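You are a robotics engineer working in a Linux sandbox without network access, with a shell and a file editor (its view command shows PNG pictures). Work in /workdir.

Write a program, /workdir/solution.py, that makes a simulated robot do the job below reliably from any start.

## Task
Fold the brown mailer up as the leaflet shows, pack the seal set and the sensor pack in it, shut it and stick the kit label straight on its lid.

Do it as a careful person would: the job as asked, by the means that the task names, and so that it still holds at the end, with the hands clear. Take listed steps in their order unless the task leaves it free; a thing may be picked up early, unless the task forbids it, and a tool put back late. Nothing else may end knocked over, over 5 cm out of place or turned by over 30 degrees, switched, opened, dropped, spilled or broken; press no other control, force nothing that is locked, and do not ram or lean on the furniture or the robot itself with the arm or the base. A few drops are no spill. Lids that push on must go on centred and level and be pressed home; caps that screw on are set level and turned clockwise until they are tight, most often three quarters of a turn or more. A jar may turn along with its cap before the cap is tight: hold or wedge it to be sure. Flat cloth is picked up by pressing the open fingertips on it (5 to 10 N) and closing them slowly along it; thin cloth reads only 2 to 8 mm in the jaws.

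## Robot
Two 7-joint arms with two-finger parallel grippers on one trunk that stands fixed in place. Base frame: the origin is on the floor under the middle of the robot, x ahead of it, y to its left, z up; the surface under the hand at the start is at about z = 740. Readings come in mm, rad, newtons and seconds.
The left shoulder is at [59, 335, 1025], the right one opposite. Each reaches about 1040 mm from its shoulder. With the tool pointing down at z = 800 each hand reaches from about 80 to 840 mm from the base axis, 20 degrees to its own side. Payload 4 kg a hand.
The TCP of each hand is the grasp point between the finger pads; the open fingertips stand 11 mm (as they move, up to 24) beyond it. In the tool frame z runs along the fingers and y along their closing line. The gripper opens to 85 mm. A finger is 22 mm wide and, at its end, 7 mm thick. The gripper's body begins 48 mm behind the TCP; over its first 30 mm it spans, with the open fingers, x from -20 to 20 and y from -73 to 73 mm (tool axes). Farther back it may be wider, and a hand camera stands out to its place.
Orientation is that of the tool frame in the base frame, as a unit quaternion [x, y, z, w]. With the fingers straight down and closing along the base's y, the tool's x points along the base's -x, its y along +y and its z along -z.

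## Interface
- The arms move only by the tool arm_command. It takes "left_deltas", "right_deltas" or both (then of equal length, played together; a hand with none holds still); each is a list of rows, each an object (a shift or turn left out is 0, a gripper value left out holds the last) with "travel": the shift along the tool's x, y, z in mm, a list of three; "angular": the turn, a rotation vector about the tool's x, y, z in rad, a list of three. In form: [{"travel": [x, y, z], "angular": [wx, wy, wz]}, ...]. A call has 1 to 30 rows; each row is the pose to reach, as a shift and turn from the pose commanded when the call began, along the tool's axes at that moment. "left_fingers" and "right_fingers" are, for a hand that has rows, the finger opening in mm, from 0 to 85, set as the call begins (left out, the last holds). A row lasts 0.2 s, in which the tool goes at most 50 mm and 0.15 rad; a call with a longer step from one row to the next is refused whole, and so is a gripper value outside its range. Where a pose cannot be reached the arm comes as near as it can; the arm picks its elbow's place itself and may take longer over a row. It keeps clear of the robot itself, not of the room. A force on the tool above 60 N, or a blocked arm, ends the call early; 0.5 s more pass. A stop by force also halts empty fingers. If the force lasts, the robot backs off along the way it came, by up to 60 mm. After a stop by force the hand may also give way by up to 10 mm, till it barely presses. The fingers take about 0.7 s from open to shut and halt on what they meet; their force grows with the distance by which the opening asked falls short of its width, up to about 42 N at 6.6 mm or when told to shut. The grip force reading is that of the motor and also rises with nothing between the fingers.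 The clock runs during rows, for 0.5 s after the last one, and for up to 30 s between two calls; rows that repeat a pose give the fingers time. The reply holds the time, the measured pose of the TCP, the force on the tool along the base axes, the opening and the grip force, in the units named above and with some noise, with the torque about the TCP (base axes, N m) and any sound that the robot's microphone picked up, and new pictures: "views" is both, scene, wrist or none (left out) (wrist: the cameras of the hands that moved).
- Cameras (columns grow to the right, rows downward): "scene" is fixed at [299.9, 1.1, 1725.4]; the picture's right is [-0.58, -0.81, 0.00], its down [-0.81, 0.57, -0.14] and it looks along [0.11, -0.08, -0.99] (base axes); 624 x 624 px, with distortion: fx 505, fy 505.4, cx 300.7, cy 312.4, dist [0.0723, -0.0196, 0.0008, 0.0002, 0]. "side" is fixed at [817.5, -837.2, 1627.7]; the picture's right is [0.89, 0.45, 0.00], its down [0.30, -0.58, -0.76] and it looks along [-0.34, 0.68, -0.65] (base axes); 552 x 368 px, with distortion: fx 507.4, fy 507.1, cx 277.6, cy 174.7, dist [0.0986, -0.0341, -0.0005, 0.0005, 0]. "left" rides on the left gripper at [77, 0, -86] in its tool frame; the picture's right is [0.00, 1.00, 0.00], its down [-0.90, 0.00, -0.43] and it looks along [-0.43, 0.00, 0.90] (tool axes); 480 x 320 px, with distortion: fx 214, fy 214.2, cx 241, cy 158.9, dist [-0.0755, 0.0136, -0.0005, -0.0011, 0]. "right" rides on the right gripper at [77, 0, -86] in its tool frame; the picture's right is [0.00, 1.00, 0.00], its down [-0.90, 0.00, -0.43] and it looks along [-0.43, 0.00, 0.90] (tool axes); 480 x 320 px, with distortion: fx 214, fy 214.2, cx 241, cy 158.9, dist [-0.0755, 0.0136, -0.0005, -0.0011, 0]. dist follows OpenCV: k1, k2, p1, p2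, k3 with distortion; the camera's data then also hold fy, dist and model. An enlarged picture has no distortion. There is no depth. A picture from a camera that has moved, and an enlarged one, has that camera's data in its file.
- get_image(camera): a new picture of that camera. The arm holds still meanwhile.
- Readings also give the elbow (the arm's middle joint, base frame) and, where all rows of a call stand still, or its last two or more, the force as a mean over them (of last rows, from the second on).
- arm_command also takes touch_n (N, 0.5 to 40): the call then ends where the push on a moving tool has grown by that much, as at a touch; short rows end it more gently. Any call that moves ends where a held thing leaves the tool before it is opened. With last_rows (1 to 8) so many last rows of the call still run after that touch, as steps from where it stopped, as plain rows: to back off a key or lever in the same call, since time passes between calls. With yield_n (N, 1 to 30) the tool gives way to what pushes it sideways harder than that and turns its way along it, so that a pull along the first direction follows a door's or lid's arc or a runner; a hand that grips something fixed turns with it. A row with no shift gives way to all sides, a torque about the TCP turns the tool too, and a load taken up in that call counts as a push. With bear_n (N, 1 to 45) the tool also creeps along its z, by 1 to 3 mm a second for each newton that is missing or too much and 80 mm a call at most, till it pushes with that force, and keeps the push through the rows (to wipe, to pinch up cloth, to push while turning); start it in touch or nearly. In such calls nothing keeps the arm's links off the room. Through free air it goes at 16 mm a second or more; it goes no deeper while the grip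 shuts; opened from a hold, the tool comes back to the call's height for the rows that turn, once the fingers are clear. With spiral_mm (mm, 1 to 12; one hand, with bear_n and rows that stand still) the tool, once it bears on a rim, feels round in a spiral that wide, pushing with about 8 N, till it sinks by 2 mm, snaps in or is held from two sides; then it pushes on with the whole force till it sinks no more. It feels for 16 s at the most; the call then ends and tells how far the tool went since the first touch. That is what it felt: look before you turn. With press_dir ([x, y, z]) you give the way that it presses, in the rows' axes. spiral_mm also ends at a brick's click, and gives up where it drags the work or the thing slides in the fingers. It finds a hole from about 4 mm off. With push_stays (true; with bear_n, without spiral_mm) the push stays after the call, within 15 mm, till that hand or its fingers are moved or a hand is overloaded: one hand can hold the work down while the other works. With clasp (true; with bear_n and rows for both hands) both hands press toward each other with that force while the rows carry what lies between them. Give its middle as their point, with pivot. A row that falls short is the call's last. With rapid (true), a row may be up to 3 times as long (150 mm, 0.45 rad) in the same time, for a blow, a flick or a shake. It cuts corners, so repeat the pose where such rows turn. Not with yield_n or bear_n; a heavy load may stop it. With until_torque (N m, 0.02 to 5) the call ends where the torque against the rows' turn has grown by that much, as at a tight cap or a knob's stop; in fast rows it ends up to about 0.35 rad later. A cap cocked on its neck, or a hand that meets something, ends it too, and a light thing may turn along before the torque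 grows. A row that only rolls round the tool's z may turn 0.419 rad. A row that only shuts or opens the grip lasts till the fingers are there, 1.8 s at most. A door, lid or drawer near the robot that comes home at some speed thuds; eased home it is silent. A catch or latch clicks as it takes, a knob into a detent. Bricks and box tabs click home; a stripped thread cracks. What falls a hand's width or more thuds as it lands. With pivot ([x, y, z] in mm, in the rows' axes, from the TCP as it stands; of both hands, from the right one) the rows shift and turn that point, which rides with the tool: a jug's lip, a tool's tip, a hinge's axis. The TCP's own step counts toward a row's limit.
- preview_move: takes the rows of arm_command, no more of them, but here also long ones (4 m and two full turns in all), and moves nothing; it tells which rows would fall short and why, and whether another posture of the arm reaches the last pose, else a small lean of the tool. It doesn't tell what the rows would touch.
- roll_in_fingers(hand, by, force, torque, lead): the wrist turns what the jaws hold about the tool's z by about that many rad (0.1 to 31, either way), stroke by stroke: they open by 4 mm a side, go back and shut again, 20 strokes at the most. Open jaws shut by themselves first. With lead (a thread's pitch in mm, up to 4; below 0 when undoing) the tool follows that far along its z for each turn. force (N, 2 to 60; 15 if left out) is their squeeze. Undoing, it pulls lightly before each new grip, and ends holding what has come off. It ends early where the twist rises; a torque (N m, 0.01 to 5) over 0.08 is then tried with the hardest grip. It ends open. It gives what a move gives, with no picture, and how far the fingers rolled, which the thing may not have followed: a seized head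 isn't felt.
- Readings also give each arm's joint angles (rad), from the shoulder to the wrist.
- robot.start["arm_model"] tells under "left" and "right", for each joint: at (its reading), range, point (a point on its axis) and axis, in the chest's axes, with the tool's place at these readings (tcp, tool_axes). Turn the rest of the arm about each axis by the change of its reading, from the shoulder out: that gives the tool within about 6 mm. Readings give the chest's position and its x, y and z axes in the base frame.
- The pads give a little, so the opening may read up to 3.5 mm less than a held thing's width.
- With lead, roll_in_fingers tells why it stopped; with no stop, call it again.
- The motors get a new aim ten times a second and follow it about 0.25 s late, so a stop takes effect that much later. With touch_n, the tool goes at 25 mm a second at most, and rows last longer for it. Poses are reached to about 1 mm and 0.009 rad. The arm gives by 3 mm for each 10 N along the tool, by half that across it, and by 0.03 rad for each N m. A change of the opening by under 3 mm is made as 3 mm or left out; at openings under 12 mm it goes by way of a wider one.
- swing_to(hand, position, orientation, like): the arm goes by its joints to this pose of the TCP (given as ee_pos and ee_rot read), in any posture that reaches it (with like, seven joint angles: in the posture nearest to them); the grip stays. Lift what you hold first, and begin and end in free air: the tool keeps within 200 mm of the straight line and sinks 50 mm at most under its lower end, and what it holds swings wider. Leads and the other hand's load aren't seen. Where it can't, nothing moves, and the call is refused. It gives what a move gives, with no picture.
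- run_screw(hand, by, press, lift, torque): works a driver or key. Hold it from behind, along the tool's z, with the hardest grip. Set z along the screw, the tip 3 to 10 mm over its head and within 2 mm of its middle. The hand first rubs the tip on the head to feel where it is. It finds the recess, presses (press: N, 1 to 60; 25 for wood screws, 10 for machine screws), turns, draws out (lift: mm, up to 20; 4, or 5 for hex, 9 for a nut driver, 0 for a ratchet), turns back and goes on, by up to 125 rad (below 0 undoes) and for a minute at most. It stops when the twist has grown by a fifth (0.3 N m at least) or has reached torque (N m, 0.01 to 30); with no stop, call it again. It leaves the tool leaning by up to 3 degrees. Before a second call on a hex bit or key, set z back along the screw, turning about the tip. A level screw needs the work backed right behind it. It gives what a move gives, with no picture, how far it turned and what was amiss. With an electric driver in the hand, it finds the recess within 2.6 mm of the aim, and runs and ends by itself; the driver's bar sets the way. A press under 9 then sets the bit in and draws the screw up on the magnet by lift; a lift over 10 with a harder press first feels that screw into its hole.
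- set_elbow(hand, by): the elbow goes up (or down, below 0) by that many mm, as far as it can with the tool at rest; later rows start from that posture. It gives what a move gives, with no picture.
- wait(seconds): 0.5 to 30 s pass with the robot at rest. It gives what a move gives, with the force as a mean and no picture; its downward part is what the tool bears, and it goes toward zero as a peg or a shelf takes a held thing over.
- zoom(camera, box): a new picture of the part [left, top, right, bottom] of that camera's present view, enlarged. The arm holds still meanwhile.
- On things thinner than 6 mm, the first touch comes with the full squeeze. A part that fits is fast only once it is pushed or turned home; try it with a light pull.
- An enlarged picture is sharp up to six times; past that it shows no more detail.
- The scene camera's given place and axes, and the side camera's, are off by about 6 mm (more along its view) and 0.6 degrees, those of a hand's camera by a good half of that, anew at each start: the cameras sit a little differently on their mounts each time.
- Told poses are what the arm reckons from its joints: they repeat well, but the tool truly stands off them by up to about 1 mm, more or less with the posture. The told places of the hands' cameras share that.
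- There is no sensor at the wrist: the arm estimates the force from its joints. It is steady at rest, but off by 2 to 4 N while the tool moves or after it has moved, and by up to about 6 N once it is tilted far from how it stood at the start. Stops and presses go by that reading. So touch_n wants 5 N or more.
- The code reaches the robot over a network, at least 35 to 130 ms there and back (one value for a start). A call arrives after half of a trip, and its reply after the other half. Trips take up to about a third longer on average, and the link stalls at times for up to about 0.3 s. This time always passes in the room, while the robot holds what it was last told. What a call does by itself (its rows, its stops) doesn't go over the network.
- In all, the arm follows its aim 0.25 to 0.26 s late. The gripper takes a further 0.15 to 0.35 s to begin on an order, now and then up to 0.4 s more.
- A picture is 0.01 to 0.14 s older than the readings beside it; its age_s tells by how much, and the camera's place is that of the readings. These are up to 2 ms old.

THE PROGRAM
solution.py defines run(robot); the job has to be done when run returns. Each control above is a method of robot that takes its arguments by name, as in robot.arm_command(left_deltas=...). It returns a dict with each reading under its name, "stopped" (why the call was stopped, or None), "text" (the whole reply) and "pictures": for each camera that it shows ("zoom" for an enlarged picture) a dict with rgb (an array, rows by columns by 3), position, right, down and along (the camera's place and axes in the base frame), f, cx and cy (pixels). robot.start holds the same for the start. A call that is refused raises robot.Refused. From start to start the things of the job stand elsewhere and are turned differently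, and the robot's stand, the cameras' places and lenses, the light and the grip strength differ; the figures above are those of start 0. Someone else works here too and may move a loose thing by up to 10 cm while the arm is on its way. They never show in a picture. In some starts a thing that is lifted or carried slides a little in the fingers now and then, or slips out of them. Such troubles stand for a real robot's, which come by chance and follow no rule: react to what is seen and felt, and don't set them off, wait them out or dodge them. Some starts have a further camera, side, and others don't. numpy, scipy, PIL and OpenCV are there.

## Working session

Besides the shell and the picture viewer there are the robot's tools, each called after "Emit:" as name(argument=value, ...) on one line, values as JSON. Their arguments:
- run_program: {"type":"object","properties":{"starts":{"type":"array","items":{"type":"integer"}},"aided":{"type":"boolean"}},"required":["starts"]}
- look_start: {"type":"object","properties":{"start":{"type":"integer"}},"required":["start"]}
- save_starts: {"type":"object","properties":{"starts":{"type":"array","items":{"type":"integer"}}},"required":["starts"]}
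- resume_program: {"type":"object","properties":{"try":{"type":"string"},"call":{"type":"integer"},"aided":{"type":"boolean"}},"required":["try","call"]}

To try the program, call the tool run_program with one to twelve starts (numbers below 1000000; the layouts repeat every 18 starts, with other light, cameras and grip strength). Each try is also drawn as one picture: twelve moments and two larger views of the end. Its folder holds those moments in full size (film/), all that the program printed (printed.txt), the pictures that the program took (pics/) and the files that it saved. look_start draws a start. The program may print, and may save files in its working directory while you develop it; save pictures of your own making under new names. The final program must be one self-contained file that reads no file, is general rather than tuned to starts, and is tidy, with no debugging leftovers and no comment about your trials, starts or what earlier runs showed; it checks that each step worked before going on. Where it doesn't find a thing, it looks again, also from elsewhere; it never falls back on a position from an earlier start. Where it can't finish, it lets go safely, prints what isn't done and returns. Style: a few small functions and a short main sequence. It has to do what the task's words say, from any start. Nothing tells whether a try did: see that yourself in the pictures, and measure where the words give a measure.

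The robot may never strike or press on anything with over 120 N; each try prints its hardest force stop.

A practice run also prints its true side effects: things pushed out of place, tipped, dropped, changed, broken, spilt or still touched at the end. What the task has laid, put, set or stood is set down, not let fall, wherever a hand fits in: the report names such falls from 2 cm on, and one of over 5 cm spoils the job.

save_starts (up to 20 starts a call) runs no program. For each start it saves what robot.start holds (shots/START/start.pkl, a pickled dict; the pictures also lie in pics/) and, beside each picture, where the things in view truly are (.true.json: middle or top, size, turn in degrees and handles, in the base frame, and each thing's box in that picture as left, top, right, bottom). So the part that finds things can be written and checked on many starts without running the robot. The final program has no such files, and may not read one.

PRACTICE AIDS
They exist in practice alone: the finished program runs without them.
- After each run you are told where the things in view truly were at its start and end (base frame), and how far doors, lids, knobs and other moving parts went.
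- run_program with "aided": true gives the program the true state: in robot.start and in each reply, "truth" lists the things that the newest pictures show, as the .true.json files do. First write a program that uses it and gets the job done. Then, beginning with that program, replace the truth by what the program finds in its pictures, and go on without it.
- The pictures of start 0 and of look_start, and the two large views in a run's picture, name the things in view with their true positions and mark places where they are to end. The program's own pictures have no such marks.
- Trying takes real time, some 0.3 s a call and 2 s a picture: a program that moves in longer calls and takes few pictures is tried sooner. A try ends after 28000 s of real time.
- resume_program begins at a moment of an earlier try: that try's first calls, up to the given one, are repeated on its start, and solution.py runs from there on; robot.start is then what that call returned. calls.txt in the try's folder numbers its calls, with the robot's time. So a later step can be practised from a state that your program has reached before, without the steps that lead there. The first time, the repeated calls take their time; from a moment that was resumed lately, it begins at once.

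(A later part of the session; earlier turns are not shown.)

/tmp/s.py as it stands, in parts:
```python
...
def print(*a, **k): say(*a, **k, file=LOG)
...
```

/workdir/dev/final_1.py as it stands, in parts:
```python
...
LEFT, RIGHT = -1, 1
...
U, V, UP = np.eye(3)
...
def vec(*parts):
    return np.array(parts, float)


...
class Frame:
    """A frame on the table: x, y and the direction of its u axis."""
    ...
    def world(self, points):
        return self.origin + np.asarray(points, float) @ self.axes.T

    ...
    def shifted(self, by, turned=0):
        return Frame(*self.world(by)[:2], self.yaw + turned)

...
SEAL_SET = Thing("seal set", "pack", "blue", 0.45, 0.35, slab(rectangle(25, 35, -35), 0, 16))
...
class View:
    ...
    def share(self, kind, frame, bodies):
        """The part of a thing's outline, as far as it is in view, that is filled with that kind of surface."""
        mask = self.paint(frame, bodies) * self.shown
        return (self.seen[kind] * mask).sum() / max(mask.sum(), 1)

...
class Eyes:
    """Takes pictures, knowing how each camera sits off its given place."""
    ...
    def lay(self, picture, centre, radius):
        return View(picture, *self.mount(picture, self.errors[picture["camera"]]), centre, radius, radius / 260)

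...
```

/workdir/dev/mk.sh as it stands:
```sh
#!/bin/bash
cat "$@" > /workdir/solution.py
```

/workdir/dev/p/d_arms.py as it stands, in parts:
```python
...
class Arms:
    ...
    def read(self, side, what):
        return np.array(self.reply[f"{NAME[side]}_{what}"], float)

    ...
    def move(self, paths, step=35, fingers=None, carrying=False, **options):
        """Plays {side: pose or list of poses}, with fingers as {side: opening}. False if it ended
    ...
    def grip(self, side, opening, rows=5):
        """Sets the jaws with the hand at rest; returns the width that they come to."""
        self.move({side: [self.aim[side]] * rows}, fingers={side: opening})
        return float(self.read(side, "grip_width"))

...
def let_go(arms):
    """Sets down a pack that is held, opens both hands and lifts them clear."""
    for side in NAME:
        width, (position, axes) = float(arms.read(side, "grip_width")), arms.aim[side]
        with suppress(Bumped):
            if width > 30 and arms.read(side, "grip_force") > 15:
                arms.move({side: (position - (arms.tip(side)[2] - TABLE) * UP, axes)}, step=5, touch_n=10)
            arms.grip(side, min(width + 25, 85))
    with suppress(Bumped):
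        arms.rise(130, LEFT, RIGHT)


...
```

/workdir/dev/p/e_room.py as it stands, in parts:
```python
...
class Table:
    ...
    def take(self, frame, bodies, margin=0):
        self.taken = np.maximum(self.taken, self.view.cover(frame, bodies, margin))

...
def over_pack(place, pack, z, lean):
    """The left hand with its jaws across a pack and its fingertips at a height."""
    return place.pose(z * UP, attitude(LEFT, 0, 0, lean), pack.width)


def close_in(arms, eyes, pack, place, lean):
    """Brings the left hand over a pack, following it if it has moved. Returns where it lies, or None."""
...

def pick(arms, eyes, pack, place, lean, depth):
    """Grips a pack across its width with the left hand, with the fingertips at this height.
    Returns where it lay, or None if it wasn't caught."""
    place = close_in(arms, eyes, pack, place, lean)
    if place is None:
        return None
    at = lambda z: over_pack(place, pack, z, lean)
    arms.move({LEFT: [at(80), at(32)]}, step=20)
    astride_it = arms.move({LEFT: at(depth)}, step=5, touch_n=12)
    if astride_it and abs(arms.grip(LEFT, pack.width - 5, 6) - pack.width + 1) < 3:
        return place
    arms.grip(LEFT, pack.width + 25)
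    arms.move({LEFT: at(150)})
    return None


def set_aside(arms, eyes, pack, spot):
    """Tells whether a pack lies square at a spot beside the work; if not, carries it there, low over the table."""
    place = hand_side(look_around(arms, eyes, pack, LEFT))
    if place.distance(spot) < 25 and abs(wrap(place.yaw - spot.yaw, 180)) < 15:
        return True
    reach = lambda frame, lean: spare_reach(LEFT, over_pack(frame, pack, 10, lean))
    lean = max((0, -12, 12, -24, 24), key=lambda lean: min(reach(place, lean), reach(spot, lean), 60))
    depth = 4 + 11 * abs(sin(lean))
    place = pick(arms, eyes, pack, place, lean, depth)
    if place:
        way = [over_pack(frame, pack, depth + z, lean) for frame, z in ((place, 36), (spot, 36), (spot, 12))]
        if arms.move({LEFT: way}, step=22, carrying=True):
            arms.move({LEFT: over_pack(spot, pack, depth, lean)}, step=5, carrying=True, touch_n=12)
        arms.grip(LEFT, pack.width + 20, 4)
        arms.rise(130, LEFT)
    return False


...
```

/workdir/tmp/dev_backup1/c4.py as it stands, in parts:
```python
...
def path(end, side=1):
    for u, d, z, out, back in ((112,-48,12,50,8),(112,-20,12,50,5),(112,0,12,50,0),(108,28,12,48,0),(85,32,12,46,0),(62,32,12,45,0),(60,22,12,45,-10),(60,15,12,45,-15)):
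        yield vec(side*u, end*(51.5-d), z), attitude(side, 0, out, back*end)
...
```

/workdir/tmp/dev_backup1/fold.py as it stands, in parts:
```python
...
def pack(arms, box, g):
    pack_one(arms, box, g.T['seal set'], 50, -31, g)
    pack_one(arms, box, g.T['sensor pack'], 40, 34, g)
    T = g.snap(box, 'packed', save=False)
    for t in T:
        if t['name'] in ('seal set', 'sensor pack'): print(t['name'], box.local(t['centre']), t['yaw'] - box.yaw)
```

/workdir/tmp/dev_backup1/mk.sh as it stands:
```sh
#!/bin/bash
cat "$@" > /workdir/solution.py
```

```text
truly, parts that move: brown mailer right back ear turns from 90 (shut) to 0 (open) degrees: 0 at the start, 0 to 0 on the way, 0 at the end; brown mailer right outer wall turns from 90 (shut) to 0 (open) degrees: -0 at the start, -0 to -0 on the way, -0 at the end; brown mailer right wall top turns from 90 (shut) to 0 (open) degrees: -0 at the start, -0 to -0 on the way, -0 at the end; brown mailer left lid wing turns from 90 (shut) to 0 (open) degrees: 0 at the start, 0 to 0 on the way, 0 at the end; brown mailer right inner wall turns from 90 (shut) to 0 (open) degrees: -0 at the start, -0 to -0 on the way, -0 at the end; brown mailer right lid wing turns from 90 (shut) to 0 (open) degrees: 0 at the start, 0 to 0 on the way, 0 at the end; brown mailer right front ear turns from 90 (shut) to 0 (open) degrees: -0 at the start, -0 to -0 on the way, -0 at the end; brown mailer back wall turns from 90 (shut) to 0 (open) degrees: -0 at the start, -0 to -0 on the way, -0 at the end
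PICK asked 45.0 width 49.1 grip force 12.9 up force 0.6
PICK asked 35.0 width 39.3 grip force 12.6 up force -0.8

start 111: the program ran to its end; ended at 87 s after 50 calls; force stops 0; side effects: none; picture: runs/106_start111/film.png
truly, at the start (base frame, mm): brown mailer middle [340.0, -117.0, 741.0], turned -103.0 degrees; seal set middle [569.0, 50.0, 748.0], turned -91.0 degrees; brown mailer inside top [344.0, -118.0, 743.0], turned -103.0 degrees; sensor pack middle [483.0, 130.0, 748.0], turned -122.0 degrees; kit label middle [465.0, -415.0, 815.0], turned -127.0 degrees; brown mailer left wall top middle [373.0, 29.0, 741.0], turned to -0.0 degrees (shut 90.0, open 0.0); brown mailer left inner wall middle [380.0, 59.0, 741.0], turned to -0.0 degrees (shut 90.0, open 0.0); brown mailer left outer wall middle [366.0, -3.0, 741.0], turned to -0.0 degrees (shut 90.0, open 0.0); brown mailer right lid wing middle [473.0, -247.0, 741.0], turned to 0.0 degrees (shut 90.0, open 0.0); brown mailer left front ear middle [287.0, 5.0, 741.0], turned to -0.0 degrees (shut 90.0, open 0.0); brown mailer left back ear middle [440.0, -29.0, 741.0], turned to 0.0 degrees (shut 90.0, open 0.0); label dispenser middle [533.0, -466.0, 797.0], turned -127.0 degrees; brown mailer right back ear middle [393.0, -239.0, 741.0], turned to 0.0 degrees (shut 90.0, open 0.0); brown mailer tuck flap middle [567.0, -168.0, 741.0], turned to -0.0 degrees (shut 90.0, open 0.0); brown mailer lid middle [495.0, -152.0, 741.0], turned to -0.0 degrees (shut 90.0, open 0.0); brown mailer left lid wing middle [516.0, -57.0, 741.0], turned to 0.0 degrees (shut 90.0, open 0.0)
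truly, at the end (base frame, mm): brown mailer middle [340.0, -117.0, 741.0], turned -103.0 degrees; seal set middle [540.0, 411.0, 748.0], turned 180.0 degrees; brown mailer inside top [344.0, -118.0, 743.0], turned -103.0 degrees; sensor pack middle [541.0, 508.0, 748.0], turned -180.0 degrees; kit label middle [465.0, -415.0, 815.0], turned -127.0 degrees; label dispenser middle [533.0, -466.0, 797.0], turned -127.0 degrees; brown mailer right lid wing middle [473.0, -247.0, 741.0], turned to 0.0 degrees (shut 90.0, open 0.0); brown mailer right back ear middle [393.0, -239.0, 741.0], turned to 0.0 degrees (shut 90.0, open 0.0); brown mailer right inner wall middle [300.0, -292.0, 741.0], turned to -0.0 degrees (shut 90.0, open 0.0); brown mailer right wall top middle [307.0, -262.0, 741.0], turned to -0.0 degrees (shut 90.0, open 0.0); brown mailer right outer wall middle [314.0, -231.0, 741.0], turned to -0.0 degrees (shut 90.0, open 0.0); brown mailer lid middle [495.0, -152.0, 741.0], turned to -0.0 degrees (shut 90.0, open 0.0); brown mailer back wall middle [418.0, -134.0, 741.0], turned to -0.0 degrees (shut 90.0, open 0.0); brown mailer tuck flap middle [567.0, -168.0, 741.0], turned to -0.0 degrees (shut 90.0, open 0.0); brown mailer right front ear middle [240.0, -204.0, 741.0], turned to -0.0 degrees (shut 90.0, open 0.0); brown mailer left lid wing middle [516.0, -57.0, 741.0], turned to 0.0 degrees (shut 90.0, open 0.0)
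truly, parts that move: brown mailer left wall top turns from 90 (shut) to 0 (open) degrees: -0 at the start, -0 to -0 on the way, -0 at the end; brown mailer left inner wall turns from 90 (shut) to 0 (open) degrees: -0 at the start, -0 to -0 on the way, -0 at the end; brown mailer left outer wall turns from 90 (shut) to 0 (open) degrees: -0 at the start, -0 to -0 on the way, -0 at the end; brown mailer right lid wing turns from 90 (shut) to 0 (open) degrees: 0 at the start, 0 to 0 on the way, 0 at the end; brown mailer left front ear turns from 90 (shut) to 0 (open) degrees: -0 at the start, -0 to -0 on the way, -0 at the end; brown mailer left back ear turns from 90 (shut) to 0 (open) degrees: 0 at the start, 0 to 0 on the way, 0 at the end; brown mailer right back ear turns from 90 (shut) to 0 (open) degrees: 0 at the start, 0 to 0 on the way, 0 at the end; brown mailer tuck flap turns from 90 (shut) to 0 (open) degrees: -0 at the start, -0 to -0 on the way, -0 at the end
PICK asked 45.0 width 49.3 grip force 14.9 up force 1.7
PICK asked 35.0 width 39.5 grip force 14.2 up force 1.9
```

```bash
cd /workdir; cp dev/final_1.py solution.py; for d in $(ls -d runs/106_start*); do echo "== $d"; cat $d/printed.txt; done
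```

```text
== runs/106_start100
PICK asked 45.0 width 48.8 grip force 19.2 up force 1.1
PICK asked 35.0 width 39.1 grip force 20.4 up force 0.6
== runs/106_start101
PICK asked 45.0 width 44.9 grip force 0.1 up force 0.1
PICK asked 45.0 width 49.2 grip force 14.4 up force -0.5
PICK asked 35.0 width 39.1 grip force 16.5 up force -0.3
== runs/106_start102
PICK asked 45.0 width 49.3 grip force 11.3 up force -1.1
PICK asked 35.0 width 39.5 grip force 11.1 up force -0.9
PICK asked 35.0 width 39.5 grip force 12.5 up force -0.3
== runs/106_start103
PICK asked 45.0 width 49.1 grip force 8.9 up force -0.1
PICK asked 35.0 width 39.6 grip force 9.6 up force 3.7
== runs/106_start104
PICK asked 45.0 width 49.2 grip force 12.7 up force -0.8
PICK asked 35.0 width 39.6 grip force 13.1 up force -0.6
== runs/106_start105
PICK asked 45.0 width 49.6 grip force 7.8 up force 0.4
PICK asked 35.0 width 39.6 grip force 8.4 up force 0.1
== runs/106_start106
PICK asked 45.0 width 48.8 grip force 19.5 up force 0.6
PICK asked 35.0 width 39.1 grip force 24.9 up force 0.7
== runs/106_start107
PICK asked 45.0 width 49.2 grip force 12.3 up force 1.4
PICK asked 35.0 width 39.6 grip force 12.8 up force 2.0
== runs/106_start108
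PICK asked 45.0 width 44.9 grip force 0.1 up force -1.2
PICK asked 45.0 width 49.2 grip force 11.2 up force 0.0
PICK asked 35.0 width 39.1 grip force 13.8 up force -1.3
== runs/106_start109
PICK asked 45.0 width 49.1 grip force 11.4 up force -1.1
PICK asked 35.0 width 39.6 grip force 12.1 up force -1.9
== runs/106_start110
PICK asked 45.0 width 49.1 grip force 12.9 up force 0.6
PICK asked 35.0 width 39.3 grip force 12.6 up force -0.8
== runs/106_start111
PICK asked 45.0 width 49.3 grip force 14.9 up force 1.7
PICK asked 35.0 width 39.5 grip force 14.2 up force 1.9
```

```bash
cd /workdir; ls runs/098_start158/pics runs/102_start160/pics runs/105_start153/pics runs/103_start158/pics runs/099_start158/pics | head -60; python3 - <<'E'
from PIL import Image, ImageDraw
import glob
names=['098_start158','099_start158','102_start160','105_start153','103_start158','101_start153']
im=Image.new('RGB',(480*3,640))
for i,n in enumerate(names):
    f=sorted(glob.glob(f'/workdir/runs/{n}/pics/*left.png'))[-1]
    p=Image.open(f).convert('RGB'); d=ImageDraw.Draw(p); d.text((2,2),n,fill=(255,255,0)); im.paste(p,((i%3)*480,(i//3)*320))
im.save('/tmp/inhand.png')
E
sed -n '/^class Eyes/,/^class Arms/p' solution.py | head -120; sed -n '/^def look_around/,/^def close_in/p' solution.py
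```

```text
runs/098_start158/pics:
362_left.json
362_left.png

runs/099_start158/pics:
364_left.json
364_left.png

runs/102_start160/pics:
036_left.json
036_left.png

runs/103_start158/pics:
341_left.json
341_left.png

runs/105_start153/pics:
356_left.json
356_left.png
class Eyes:
    """Takes pictures, knowing how each camera sits off its given place."""

    def __init__(self, robot):
        self.robot = robot
        self.errors = {camera: np.zeros(6) for camera in ("scene", *NAME.values())}

    def mount(self, picture, error):
        """The camera's true place and axes."""
        axes = np.array([picture[axis] for axis in ("right", "down", "along")]).T
        return picture["position"] + axes @ error[:3], axes @ Rotation.from_rotvec(error[3:6]).as_matrix()

    def take(self, camera, centre=None, radius=None):
        """A picture; the scene camera's is enlarged if a part of the table is named."""
        if camera != "scene" or centre is None:
            return dict(self.robot.get_image(camera=camera)["pictures"][camera], camera=camera)
        whole = self.robot.start["pictures"]["scene"]
        eye, axes = self.mount(whole, self.errors[camera])
        right, down, along = (centre - eye) @ axes
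        corners = (vec(right, down) + [[-radius], [radius]]) * whole["f"] / along + (whole["cx"], whole["cy"])
        box = np.clip(corners, 0, whole["rgb"].shape[1::-1]).astype(int).ravel().tolist()
        if min(box[2] - box[0], box[3] - box[1]) < 20:
            return self.take(camera)
        return dict(self.robot.zoom(camera=camera, box=box)["pictures"]["zoom"], camera=camera)

    def lay(self, picture, centre, radius):
        return View(picture, *self.mount(picture, self.errors[picture["camera"]]), centre, radius, radius / 260)

    def calibrate(self, pictures, box):
        """Learns the cameras' errors from pictures of the flat mailer taken from several sides.
        Tells whether the cameras then agree on it."""
        blank, cameras = mailer_shape({}), list(self.errors)
        views, edges = [self.lay(picture, box.world(60 * V), 260) for picture in pictures], []
        for picture, view in zip(pictures, views):
            rough = self.lay(picture, box.origin, 390).search("card", "card", blank, [box.yaw])
            edges.append(view.edges("card", fit([view], "card", rough, lambda _: blank)[0], blank, 5))

        def misses(changes):
            frame, found = box.shifted(changes[:3] * (1, 1, 0), changes[2]), []
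            for picture, view, points in zip(pictures, views, edges):
                error = changes[3:].reshape(3, 7)[cameras.index(picture["camera"])]
                eye, axes = self.mount(picture, error)
                rays = (np.c_[points, [TABLE] * len(points)] - view.eye) @ view.axes @ axes.T
                flat = eye[:2] + rays[:, :2] * (TABLE - eye[2]) / rays[:, 2:]
                found.append(view.gaps(flat, frame, blank) - error[6])
            return np.concatenate(found)
        hand = [2.5] * 3 + [0.004] * 3 + [0.5]
        changes = solve(misses, np.r_[20, 20, 3, 6, 6, 12, [0.008] * 3, 0.5, hand, hand], (16, 4, 1))
        self.errors = dict(zip(cameras, changes[3:].reshape(3, 7)[:, :6]))
        owners, good = np.repeat([one["camera"] for one in pictures], list(map(len, edges))), abs(misses(changes)) < 2
        return all(good[owners == camera].sum() > max(0.75 * (owners == camera).sum(), 100) for camera in cameras)

    def find(self, thing, pictures, near, radius, yaws=range(-175, 0, 5)):
        """Where a pack or the label is, by the picture that shows it best, or None."""
        found, level = [(0, None)], thing.top * UP
        for picture in pictures:
            wide = self.lay(picture, near.world(level), radius)
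            place = wide.search(thing.kind, thing.mark, thing.bodies, yaws)
            view = self.lay(picture, place.world(level), 130)
            place = fit([view], thing.kind, place, lambda _: thing.bodies[:2])[0]
            rim = view.cover(place, thing.bodies[:1], 12) & ~view.cover(place, thing.bodies, 4)
            table, card, spilt = (view.seen[kind][rim].mean() for kind in ("table", "card", thing.kind))
            filled, marked = (view.share(kind, place, thing.bodies) for kind in (thing.kind, thing.mark))
            if filled > thing.fill and marked > 0.03 and spilt < thing.spill and table + card > 0.5:
                x, y = (view.edges(thing.kind, place, thing.bodies[:1], 2.5) - place.origin[:2]).T
                found.append((len(np.unique(np.degrees(np.arctan2(y, x)) // 10)) / 36, place))
        outline_seen, place = max(found, key=lambda one: one[0])
        return place if outline_seen > 0.3 else None


class Mailer:
    """What is known of the mailer: its frame, the angles of its creases and the half to pack next."""

    def __init__(self, eyes, frame):
        self.eyes, self.frame, self.folds, self.free_half = eyes, frame, {}, RIGHT

    def expect(self, angle, *creases):
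        self.folds.update(dict.fromkeys(creases, angle))

    def scan(self, views, crease):
        """The angle of a crease at which the outline covers most card and least table."""
        def score(angle):
            bodies = mailer_shape({**self.folds, crease: angle})
            covered = sum((view.paint(self.frame, bodies) * view.contrast("card")).sum() for view in views)
            return covered - 3 * abs(angle - self.folds.get(crease, 0))
        self.folds[crease] = max(range(-40 if crease == "lid" else 0, 125, 5), key=score)

    def look(self, *doubtful, hands=(), held=False):
        """Finds the mailer anew, and the angles of the doubtful creases. Returns its frame.
        A mailer that is held can't have gone far and isn't searched for."""
        for _ in range(3):
            before, centre = self.frame, self.frame.world(45 * V)
            pictures = [self.eyes.take(camera, centre, 260) for camera in ["scene"] + [NAME[side] for side in hands]]
            wide = self.eyes.lay(pictures[0], before.origin, 390)
            views = [self.eyes.lay(picture, centre, 260) for picture in pictures]
            for _ in range(1 + bool(doubtful)):
                if not held:
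                    self.frame = wide.search("card", "card", mailer_shape(self.folds), before.yaw + steps(-45, 45, 3))
                for crease in doubtful:
                    self.scan(views, crease)
            if self.frame.distance(before) < 40:
                break
        springy = {"lid"} if any(locked_sides(self.folds)) else {"front", "back", "lid"}
        loose = sorted({*doubtful} | springy & {*self.folds})
        refolded = lambda by: {**self.folds, **{crease: self.folds[crease] + b for crease, b in zip(loose, by)}}
        self.frame, by = fit(views, "card", self.frame, lambda by: mailer_shape(refolded(by)), len(loose))
        self.folds = refolded(by)
        return self.frame


# ---------------------------------------------------------------- moving

class Arms:
def look_around(arms, eyes, thing, side):
    """Finds a thing wherever it is, looking from one place after another."""
    for u, v, heading, back in ((330, 20, 0, -20), (450, 80, 30, 0), (330, -30, 30, 0), (450, -130, 30, 0),
                                (200, 60, 30, 0)):
        arms.move({side: [MIDDLE.pose(vec(side * u, v, 280), attitude(side, heading, 0, back))] * 2})
        place = eyes.find(thing, [eyes.take("scene"), eyes.take(NAME[side])], MIDDLE, 650)
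        if place:
            return place
    raise Failed(f"could not find the {thing.name}")


class Table:
    """A map of what is not free table. The mailer and the packs, which will be moved, are left out."""

    def __init__(self, eyes, pictures, movable, label):
        views = [eyes.lay(picture, MIDDLE.origin, 650) for picture in pictures]
        self.view = views[0]
        self.view.eye = MIDDLE.world(1e6 * UP)
        free = np.max([view.seen["table"] for view in views] + [self.view.cover(*one, 15) for one in movable], 0)
        self.taken = cv2.morphologyEx(np.float32(free < 0.5), cv2.MORPH_OPEN, np.ones((5, 5)))
        self.take(label, [DISPENSER])

    def take(self, frame, bodies, margin=0):
        self.taken = np.maximum(self.taken, self.view.cover(frame, bodies, margin))

    def room(self, x_best, y_best, x_least, *areas):
        """The nearest place, square to the robot, at which these areas lie on free table."""
        bodies = [slab([(u, v) for u in area[:2] for v in area[2:]], 0, 0) for area in areas]
        blocked = cv2.filter2D(self.taken, -1, self.view.paint(MIDDLE, bodies)) * self.view.cell ** 2
        x, y = self.view.corner[:, None, None] + np.indices(blocked.shape)[::-1] * self.view.cell
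        best = np.argmin(blocked / 4 + np.hypot(x - x_best, y - y_best) + 4 * np.maximum(x_least - x, 0))
        return Frame(x.flat[best], y.flat[best])


# Where the mailer is to lie for each part of the job: the x and y that suit the arms best, the least x,
# and the areas (from u to u, from v to v) that the card covers or the hands sweep low over.
FLAT = (-225, 225, -62, 62), (-140, 140, -62, 200), (-85, 85, 0, 272)
PLACES = {"turn": (405, 100, 330, (-160, 160, -170, 290), (-230, 230, -100, 220)),
          "front": (405, 100, 330, *FLAT, (-140, 140, -145, 0)),
          "back": (405, 100, 310, *FLAT, (-85, 85, 0, 302), (0, 300, -50, 50)),
          "ears": (405, 100, 385, (-230, 330, -62, 190)),
          "side": (440, 100, 425, (-230, 330, -62, 110)),
          "box": (455, 0, 440, (-225, 175, -62, 110)),
          "lid": (435, 100, 425, (-150, 285, -62, 187))}


def drag(arms, mailer, goal):
    """Slides the mailer to a place with the fingertips of both hands, stroke by stroke."""
    pivot, spread, out = (0 * V, 160, 8) if mailer.folds else (45 * V, 88, 0)
    tools = {side: attitude(side, 0, out) for side in NAME}
    for _ in range(20):
        box = mailer.look()
        by = wrap(goal.yaw - box.yaw)
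        if box.distance(goal) < 9 and abs(by) < 3:
            return True
        by, shift = np.clip(1.3 * by, -60, 60), 1.25 * (goal.world(pivot) - box.world(pivot))
        heading = box.yaw + by / 2 if mailer.folds else -90

        def hand(side, share, z):
            frame = Frame(*(box.world(pivot) + min(1.5 * share, 1) * shift)[:2], heading + by * (share - 0.5))
            return frame.pose(vec(side * spread, 0, z + lowest(tools[side])), tools[side])

        def follow(*moments, **options):
            return arms.move({side: [hand(side, *moment) for moment in moments] for side in NAME}, **options)
        follow((0, 130), (0, 30), fingers={LEFT: 0, RIGHT: 0})
        if mailer.look().distance(box) < 15:
            stroke = [(share, -2) for share in steps(0, 1, 0.08)]
            if follow((0, 10), (0, 5), (0, 1), *stroke, (1, 1), (1, 5), step=12):
                mailer.frame = Frame(*(box.world(pivot) + 0.7 * shift)[:2], box.yaw + 0.7 * by).shifted(-pivot)
        arms.rise(120, LEFT, RIGHT)
        park(arms, Frame(440, np.clip(mailer.frame.y, -60, 130)))
    raise Failed("could not bring the mailer to its place")


def hand_side(place):
    """Of a pack's two frames, the one that suits the left wrist."""
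    return Frame(place.x, place.y, wrap(place.yaw + 60, 180) - 60)


def over_pack(place, pack, z, lean):
    """The left hand with its jaws across a pack and its fingertips at a height."""
    return place.pose(z * UP, attitude(LEFT, 0, 0, lean), pack.width)


def close_in(arms, eyes, pack, place, lean):
```

View /tmp/inhand.png

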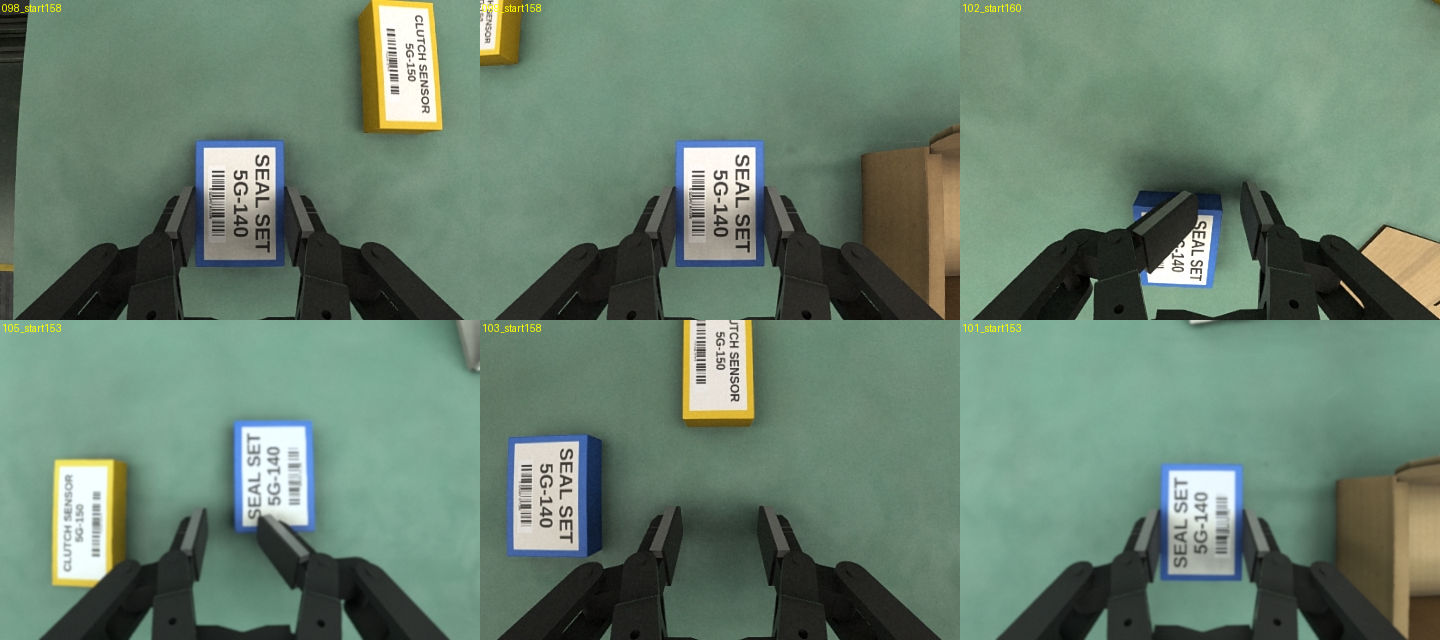

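```bash
cd /workdir; sed -n 1,262p solution.py
```

```text
"""Folds the brown mailer, packs the seal set and the sensor pack, shuts it and sticks the kit label on.

Lengths are in mm and angles in degrees. The mailer's frame has its origin under the middle of
the base panel, u to the right, v toward the lid and z up.
"""
import re
from contextlib import suppress

import cv2
import numpy as np
from scipy.ndimage import distance_transform_edt
from scipy.optimize import least_squares
from scipy.spatial.transform import Rotation

TABLE = 740.0
CARD = 2.8
LEFT, RIGHT = -1, 1
NAME = {LEFT: "left", RIGHT: "right"}
U, V, UP = np.eye(3)


class Failed(Exception):
    """A step could not be done."""


class Bumped(Failed):
    """A hand ran into something."""


# ---------------------------------------------------------------- geometry

def vec(*parts):
    return np.array(parts, float)


def sin(degrees):
    return np.sin(np.radians(degrees))


def cos(degrees):
    return np.cos(np.radians(degrees))


def wrap(degrees, period=360):
    """The same angle, within half a period of zero."""
    return (degrees + period / 2) % period - period / 2


def turn(axis, degrees):
    return Rotation.from_rotvec(axis * np.radians(degrees)).as_matrix()


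def steps(first, last, step):
    """Even steps, none longer than step, with both ends."""
    return np.linspace(first, last, int(np.ceil(abs(last - first) / step)) + 1)


def arc(hinge, outward, radius, angle):
    """A point that has swung up about a level hinge."""
    return hinge + radius * (outward * cos(angle) + UP * sin(angle))


def finger_reach(opening):
    """How far the fingertips stand beyond the TCP."""
    return np.sqrt(57.5 ** 2 - (opening / 2 - 5.5) ** 2) - 33


def attitude(side, heading=0, out=0, back=0):
    """Tool axes for a hand that points down. heading turns the camera from the lid's side
    outward; out and back lean the wrist outward and toward the lid."""
    down = np.array([V, U, -UP]).T
    return turn(U, -back) @ turn(V, side * out) @ turn(UP, -side * heading) @ down


def lowest(tool, opening=0):
    """How far the lowest corner of the fingertips is under their middle."""
    return 11 * abs(tool[2, 0]) + (opening / 2 + 7) * abs(tool[2, 1])


class Frame:
    """A frame on the table: x, y and the direction of its u axis."""

    def __init__(self, x, y, yaw=-90):
        self.x, self.y, self.yaw = x, y, yaw
        self.origin = vec(x, y, TABLE)
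        self.axes = turn(UP, yaw)

    def world(self, points):
        return self.origin + np.asarray(points, float) @ self.axes.T

    def local(self, points):
        return (np.asarray(points, float) - self.origin) @ self.axes

    def shifted(self, by, turned=0):
        return Frame(*self.world(by)[:2], self.yaw + turned)

    def distance(self, other):
        return np.hypot(self.x - other.x, self.y - other.y)

    def pose(self, point, tool, opening=0, finger=None):
        """The TCP pose that puts the middle of the fingertips at a point or, with a direction
        given as finger, the inner tip edge of the finger on that side."""
        offset = vec(0, 0, finger_reach(opening))
        if finger is not None:
            offset[1] = np.sign(tool[:, 1] @ finger) * opening / 2
        return self.world(point - tool @ offset), self.axes @ tool


MIDDLE = Frame(480, 0)


# ---------------------------------------------------------------- shapes of the things

def rectangle(half_width, length, first=0):
    return [(-half_width, first), (half_width, first), (half_width, length), (-half_width, length)]


def slab(outline, bottom, top):
    """The corners of a convex body with an outline in u and v."""
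    return np.array([(u, v, z) for u, v in outline for z in (bottom, top)], float)


EAR = [(2, 0), (2, 42.5), (6, 46.5), (38, 46.5), (53, 21), (54.5, 0)]
WING = [(0.5, 0), (6.5, 16), (13, 25), (20.5, 32), (37, 43.5), (45, 47.5), (74.5, 47.5), (92, 0)]
TUCK = [(-72, 0), (72, 0), (72, 30), (65, 44), (50, 50), (-50, 50), (-65, 44), (-72, 30)]

# name: (parent, direction from the parent, distance of the crease, outline along and from the crease)
PANELS = {"front": ("base", -V, 51.5, rectangle(85, 56)),
          "back": ("base", V, 51.5, rectangle(85, 57)),
          "lid": ("back", V, 57, rectangle(77, 99.7)),
          "tuck": ("lid", V, 99.7, TUCK)}
for way, word in NAME.items():
    PANELS.update({f"{word} front ear": ("front", way * U, 85, EAR),
                   f"{word} back ear": ("back", way * U, 85, EAR),
                   f"{word} wing": ("lid", way * U, 77, WING),
                   f"{word} outer": ("base", way * U, 88, rectangle(52.5, 57)),
                   f"{word} top": (f"{word} outer", V, 57, rectangle(48, 7)),
                   f"{word} inner": (f"{word} top", V, 7, [(-48, 0), (48, 0), (45.5, 54.5), (-45.5, 54.5)])})


def locked_sides(folds):
    return [folds.get(f"{name} inner", 0) > 90 for name in NAME.values()]


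def mailer_shape(folds):
    """The mailer's panels as convex bodies, with its creases folded by these angles."""
    placed = {"base": (UP * CARD / 2, np.eye(3))}
    bodies = [slab(rectangle(88, 51.5, -51.5), 0, 56 if all(locked_sides(folds)) else CARD)]
    for name, (parent, outward, distance, outline) in PANELS.items():
        origin, axes = placed[parent]
        c, s = cos(folds.get(name, 0)), sin(folds.get(name, 0))
        origin = origin + axes @ outward * distance
        axes = axes @ np.array([abs(outward[[1, 0, 2]]), c * outward + s * UP, c * UP - s * outward]).T
        placed[name] = origin, axes
        bodies.append(origin + slab(outline, -CARD / 2, CARD / 2) @ axes.T)
    return bodies


class Thing:
    """A thing to find: its kind of surface, the colour that marks it, the least part of it that shows
    as that kind, the most of its rim that may, and convex bodies. The first body is the thing itself,
    long along v; the others are joined to it."""

    def __init__(self, name, kind, mark, fill, spill, *bodies):
        self.name, self.kind, self.mark, self.fill, self.spill, self.bodies = name, kind, mark, fill, spill, bodies
        self.width = np.ptp(bodies[0][:, 0])
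        self.top = bodies[0][:, 2].max()


SEAL_SET = Thing("seal set", "pack", "blue", 0.45, 0.35, slab(rectangle(25, 35, -35), 0, 16))
SENSOR_PACK = Thing("sensor pack", "pack", "yellow", 0.45, 0.35, slab(rectangle(20, 40, -40), 0, 17))
LABEL = Thing("kit label", "white", "white", 0.7, 0.04, slab(rectangle(26, 36, -36), 75, 75),
              slab(rectangle(33, 70, 3.5), 74, 74), slab(rectangle(29, 155, 80), 74, 100))
HELD_LABEL = Thing("kit label", "white", "white", 0.5, 0.3,
                   vec((-25, -36, 58), (-25, 36, 58), (25, 36, 74), (25, -36, 74)))
STUCK_LABEL = Thing("kit label", "white", "white", 0.5, 0.3, slab(rectangle(26, 36, -36), 59, 59))
DISPENSER = slab(rectangle(45, 170, -38), 0, 0)


# ---------------------------------------------------------------- seeing

def ramp(value, zero, one):
    """A soft threshold."""
    return np.clip((value - zero) / (one - zero), 0, 1)


def sort_colours(rgb):
    """How much each pixel looks like each kind of surface, judged against the table's green."""
    red, green, blue = cv2.split(np.log(cv2.GaussianBlur(rgb.astype(np.float32), (0, 0), 0.7) + 3))
    table = (red - green < -0.12) & (blue - green < 0.05) & (green > 3.7)
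    if not table.any():
        raise Failed("the table is not in view")
    warm, cool, light = (tone - np.median(tone[table]) for tone in (red - green, blue - green, green))
    glare = ramp(np.minimum(red, blue), 5.35, 5.5)
    blue, pale = ramp(cool - warm, 0.15, 0.45), ramp(light, 0.15, 0.3) * ramp(warm, 0.08, 0.16)
    white = ramp(warm, 0.08, 0.16) * ramp(warm - cool, 0.45, 0.3) * ramp(light, 0.1, 0.35)
    yellow = ramp(cool, -0.15, -0.3) * ramp(warm + cool, 0.1, -0.02) * ramp(light, -1.2, -0.8)
    brown = ramp(warm - cool, 0.27, 0.45) * (1 - yellow)
    return {"table": ramp(warm, 0.22, 0.1) * ramp(abs(cool), 0.25, 0.12) * ramp(light, -0.75, -0.5) * (1 - glare),
            "card": brown * ramp(light, -1.6, -1.3) * ramp(light, 0.4, 0.25), "white": np.maximum(white, glare),
            "pack": np.max([blue, yellow, pale, glare], 0), "blue": blue, "yellow": yellow}


def project(picture, rays):
    """The column and row at which each ray, in the camera's axes, shows in a picture."""
    x, y = np.moveaxis(rays[..., :2] / np.maximum(rays[..., 2:], 1), -1, 0)
    k1, k2, p1, p2, k3 = picture.get("dist", np.zeros(5))
    r2 = np.minimum(x * x + y * y, 3)
    bend = 1 + r2 * (k1 + r2 * (k2 + r2 * k3))
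    column = picture["cx"] + picture["f"] * (x * bend + 2 * p1 * x * y + p2 * (r2 + 2 * x * x))
    row = picture["cy"] + picture.get("fy", picture["f"]) * (y * bend + 2 * p2 * x * y + p1 * (r2 + 2 * y * y))
    return np.float32(column), np.float32(row)


class View:
    """A picture laid out flat, as seen from above, on a level square of this radius about a point."""

    def __init__(self, picture, eye, axes, centre, radius, cell):
        self.eye, self.axes, self.level, self.cell = eye, axes, centre[2], cell
        ticks = np.arange(-radius, radius, cell)
        self.corner = centre[:2] - radius
        grid = centre + np.dstack([*np.meshgrid(ticks, ticks), np.zeros((len(ticks),) * 2)])
        maps = project(picture, (grid - eye) @ axes)
        self.seen = {kind: cv2.remap(share, *maps, cv2.INTER_LINEAR)
                     for kind, share in sort_colours(picture["rgb"]).items()}
        self.shown = cv2.remap(np.ones(picture["rgb"].shape[:2], np.float32), *maps, cv2.INTER_LINEAR)

    def contrast(self, kind):
        """Positive on that kind of surface, negative on what it may lie on and zero on the rest."""
        return self.seen[kind] - self.seen["table"] - (kind != "card") * self.seen["card"]

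    def outlines(self, frame, bodies):
        """The outline of each convex body in the view, in x and y."""
        for body in bodies:
            rays = frame.world(body) - self.eye
            flat = self.eye[:2] + rays[:, :2] * (self.level - self.eye[2]) / rays[:, 2:]
            yield flat[cv2.convexHull(flat.astype(np.float32), returnPoints=False)[:, 0]]

    def paint(self, frame, bodies):
        """A mask of where a thing shows."""
        mask = np.zeros_like(self.seen["table"])
        for outline in self.outlines(frame, bodies):
            cv2.fillConvexPoly(mask, np.int32((outline - self.corner) / self.cell * 16), 1, shift=4)
        return mask

    def cover(self, frame, bodies, margin):
        """A mask of where a thing shows, with a margin round it."""
        return distance_transform_edt(self.paint(frame, bodies) == 0) * self.cell <= margin

    def share(self, kind, frame, bodies):
        """The part of a thing's outline, as far as it is in view, that is filled with that kind of surface."""
        mask = self.paint(frame, bodies) * self.shown
        return (self.seen[kind] * mask).sum() / max(mask.sum(), 1)

    def search(self, kind, mark, bodies, yaws):
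        """Where in the view, close to its mark's colour, a thing stands out best from a rim round it."""
        middle = self.corner + len(self.seen["table"]) * self.cell / 2
        shrink = lambda image: cv2.resize(image, None, fx=1 / 2, fy=1 / 2, interpolation=cv2.INTER_AREA)
        near = distance_transform_edt(self.seen[mark] < 0.5) * self.cell < 30
        contrast, best = shrink(near * (self.contrast(kind) + (kind != mark) * self.seen[mark])), (-np.inf, None)
        disc = cv2.getStructuringElement(cv2.MORPH_ELLIPSE, (int(10 / self.cell) * 2 + 1,) * 2)
        for yaw in yaws:
```

```bash
cd /workdir/dev; python3 - <<'E'
p='p/e_room.py'
s=open(p).read()
old=s[s.index("def pick("):s.index("def set_aside(")]
new='''def fills_place(eyes, pack, place):
    """Tells whether the left hand's camera still sees a pack, and no table, at its place."""
    view = eyes.lay(eyes.take("left"), place.world(pack.top * UP), 80)
    return view.share("table", place, pack.bodies) < 0.15


def pick(arms, eyes, pack, place, lean, depth):
    """Grips a pack across its width with the left hand, with the fingertips at this height.
    Returns where it lay, or None if it wasn't caught."""
    place = close_in(arms, eyes, pack, place, lean)
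    if place is None:
        return None
    at = lambda z: over_pack(place, pack, z, lean)
    arms.move({LEFT: [at(80), at(32)]}, step=20)
    astride_it = arms.move({LEFT: at(depth)}, step=5, touch_n=12) and fills_place(eyes, pack, place)
    if astride_it and abs(arms.grip(LEFT, pack.width - 5, 6) - pack.width + 1) < 3:
        return place
    arms.grip(LEFT, pack.width + 25)
    arms.move({LEFT: at(150)})
    return None


'''
open(p,'w').write(s.replace(old,new))
p='p/d_arms.py'
s=open(p).read()
s=s.replace('arms.read(side, "grip_force") > 15','arms.read(side, "grip_force") > 5')
open(p,'w').write(s)
E
cat p/*.py > cand_2.py; diff final_1.py cand_2.py
cat > /tmp/t.py <<'E'
import sys, json, glob; sys.path.insert(0,'/workdir/dev')
import numpy as np
from PIL import Image
import cand_2 as S
def load(f):
    j=json.load(open(f[:-4]+'.json')); d={k:(np.array(v) if isinstance(v,list) else v) for k,v in j.items()}
    d['rgb']=np.array(Image.open(f).convert('RGB')); d['camera']='left'; return d
eyes=S.Eyes(None)
for n,pl,note in [('098_start158',(555,497,-179),'true'),('102_start160',(582,488.6,-169),'false'),('105_start153',(540,396,0),'false'),('103_start158',(540,397,0),'miss')]:
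    pic=load(sorted(glob.glob(f'/workdir/runs/{n}/pics/*left.png'))[-1])
    place=S.Frame(pl[0],pl[1],pl[2]-90)
    out=[]
    for dv in (0,-5,5,-10,10,-15,15):
        pp=place.shifted(S.vec(0,dv,0))
        out.append(round(float(eyes.lay(pic,pp.world(16*S.UP),80).share('table',pp,S.SEAL_SET.bodies)),3))
    print(n,note,out)
E
python3 /tmp/t.py; grep -n "let_go" cand_2.py
```

```text
544c544
<             if width > 30 and arms.read(side, "grip_force") > 15:
---
>             if width > 30 and arms.read(side, "grip_force") > 5:
685a686,691
> def fills_place(eyes, pack, place):
>     """Tells whether the left hand's camera still sees a pack, and no table, at its place."""
>     view = eyes.lay(eyes.take("left"), place.world(pack.top * UP), 80)
>     return view.share("table", place, pack.bodies) < 0.15
> 
> 
694c700
<     astride_it = arms.move({LEFT: at(depth)}, step=5, touch_n=12)
---
>     astride_it = arms.move({LEFT: at(depth)}, step=5, touch_n=12) and fills_place(eyes, pack, place)
098_start158 true [0.002, 0.062, 0.024, 0.133, 0.095, 0.204, 0.166]
102_start160 false [0.39, 0.432, 0.35, 0.474, 0.311, 0.518, 0.273]
105_start153 false [0.475, 0.516, 0.438, 0.556, 0.408, 0.597, 0.384]
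103_start158 miss [0.857, 0.857, 0.857, 0.857, 0.857, 0.857, 0.859]
539:def let_go(arms):
558:            let_go(arms)
1339:        let_go(arms)
```

```bash
cd /workdir/dev; ./mk.sh p/*.py; cp ../solution.py final_2.py; md5sum ../solution.py; python3 -m py_compile ../solution.py && echo ok
```

```text
df78a94ebf62300ee61e5ea4fbbf44a4  ../solution.py
ok
```

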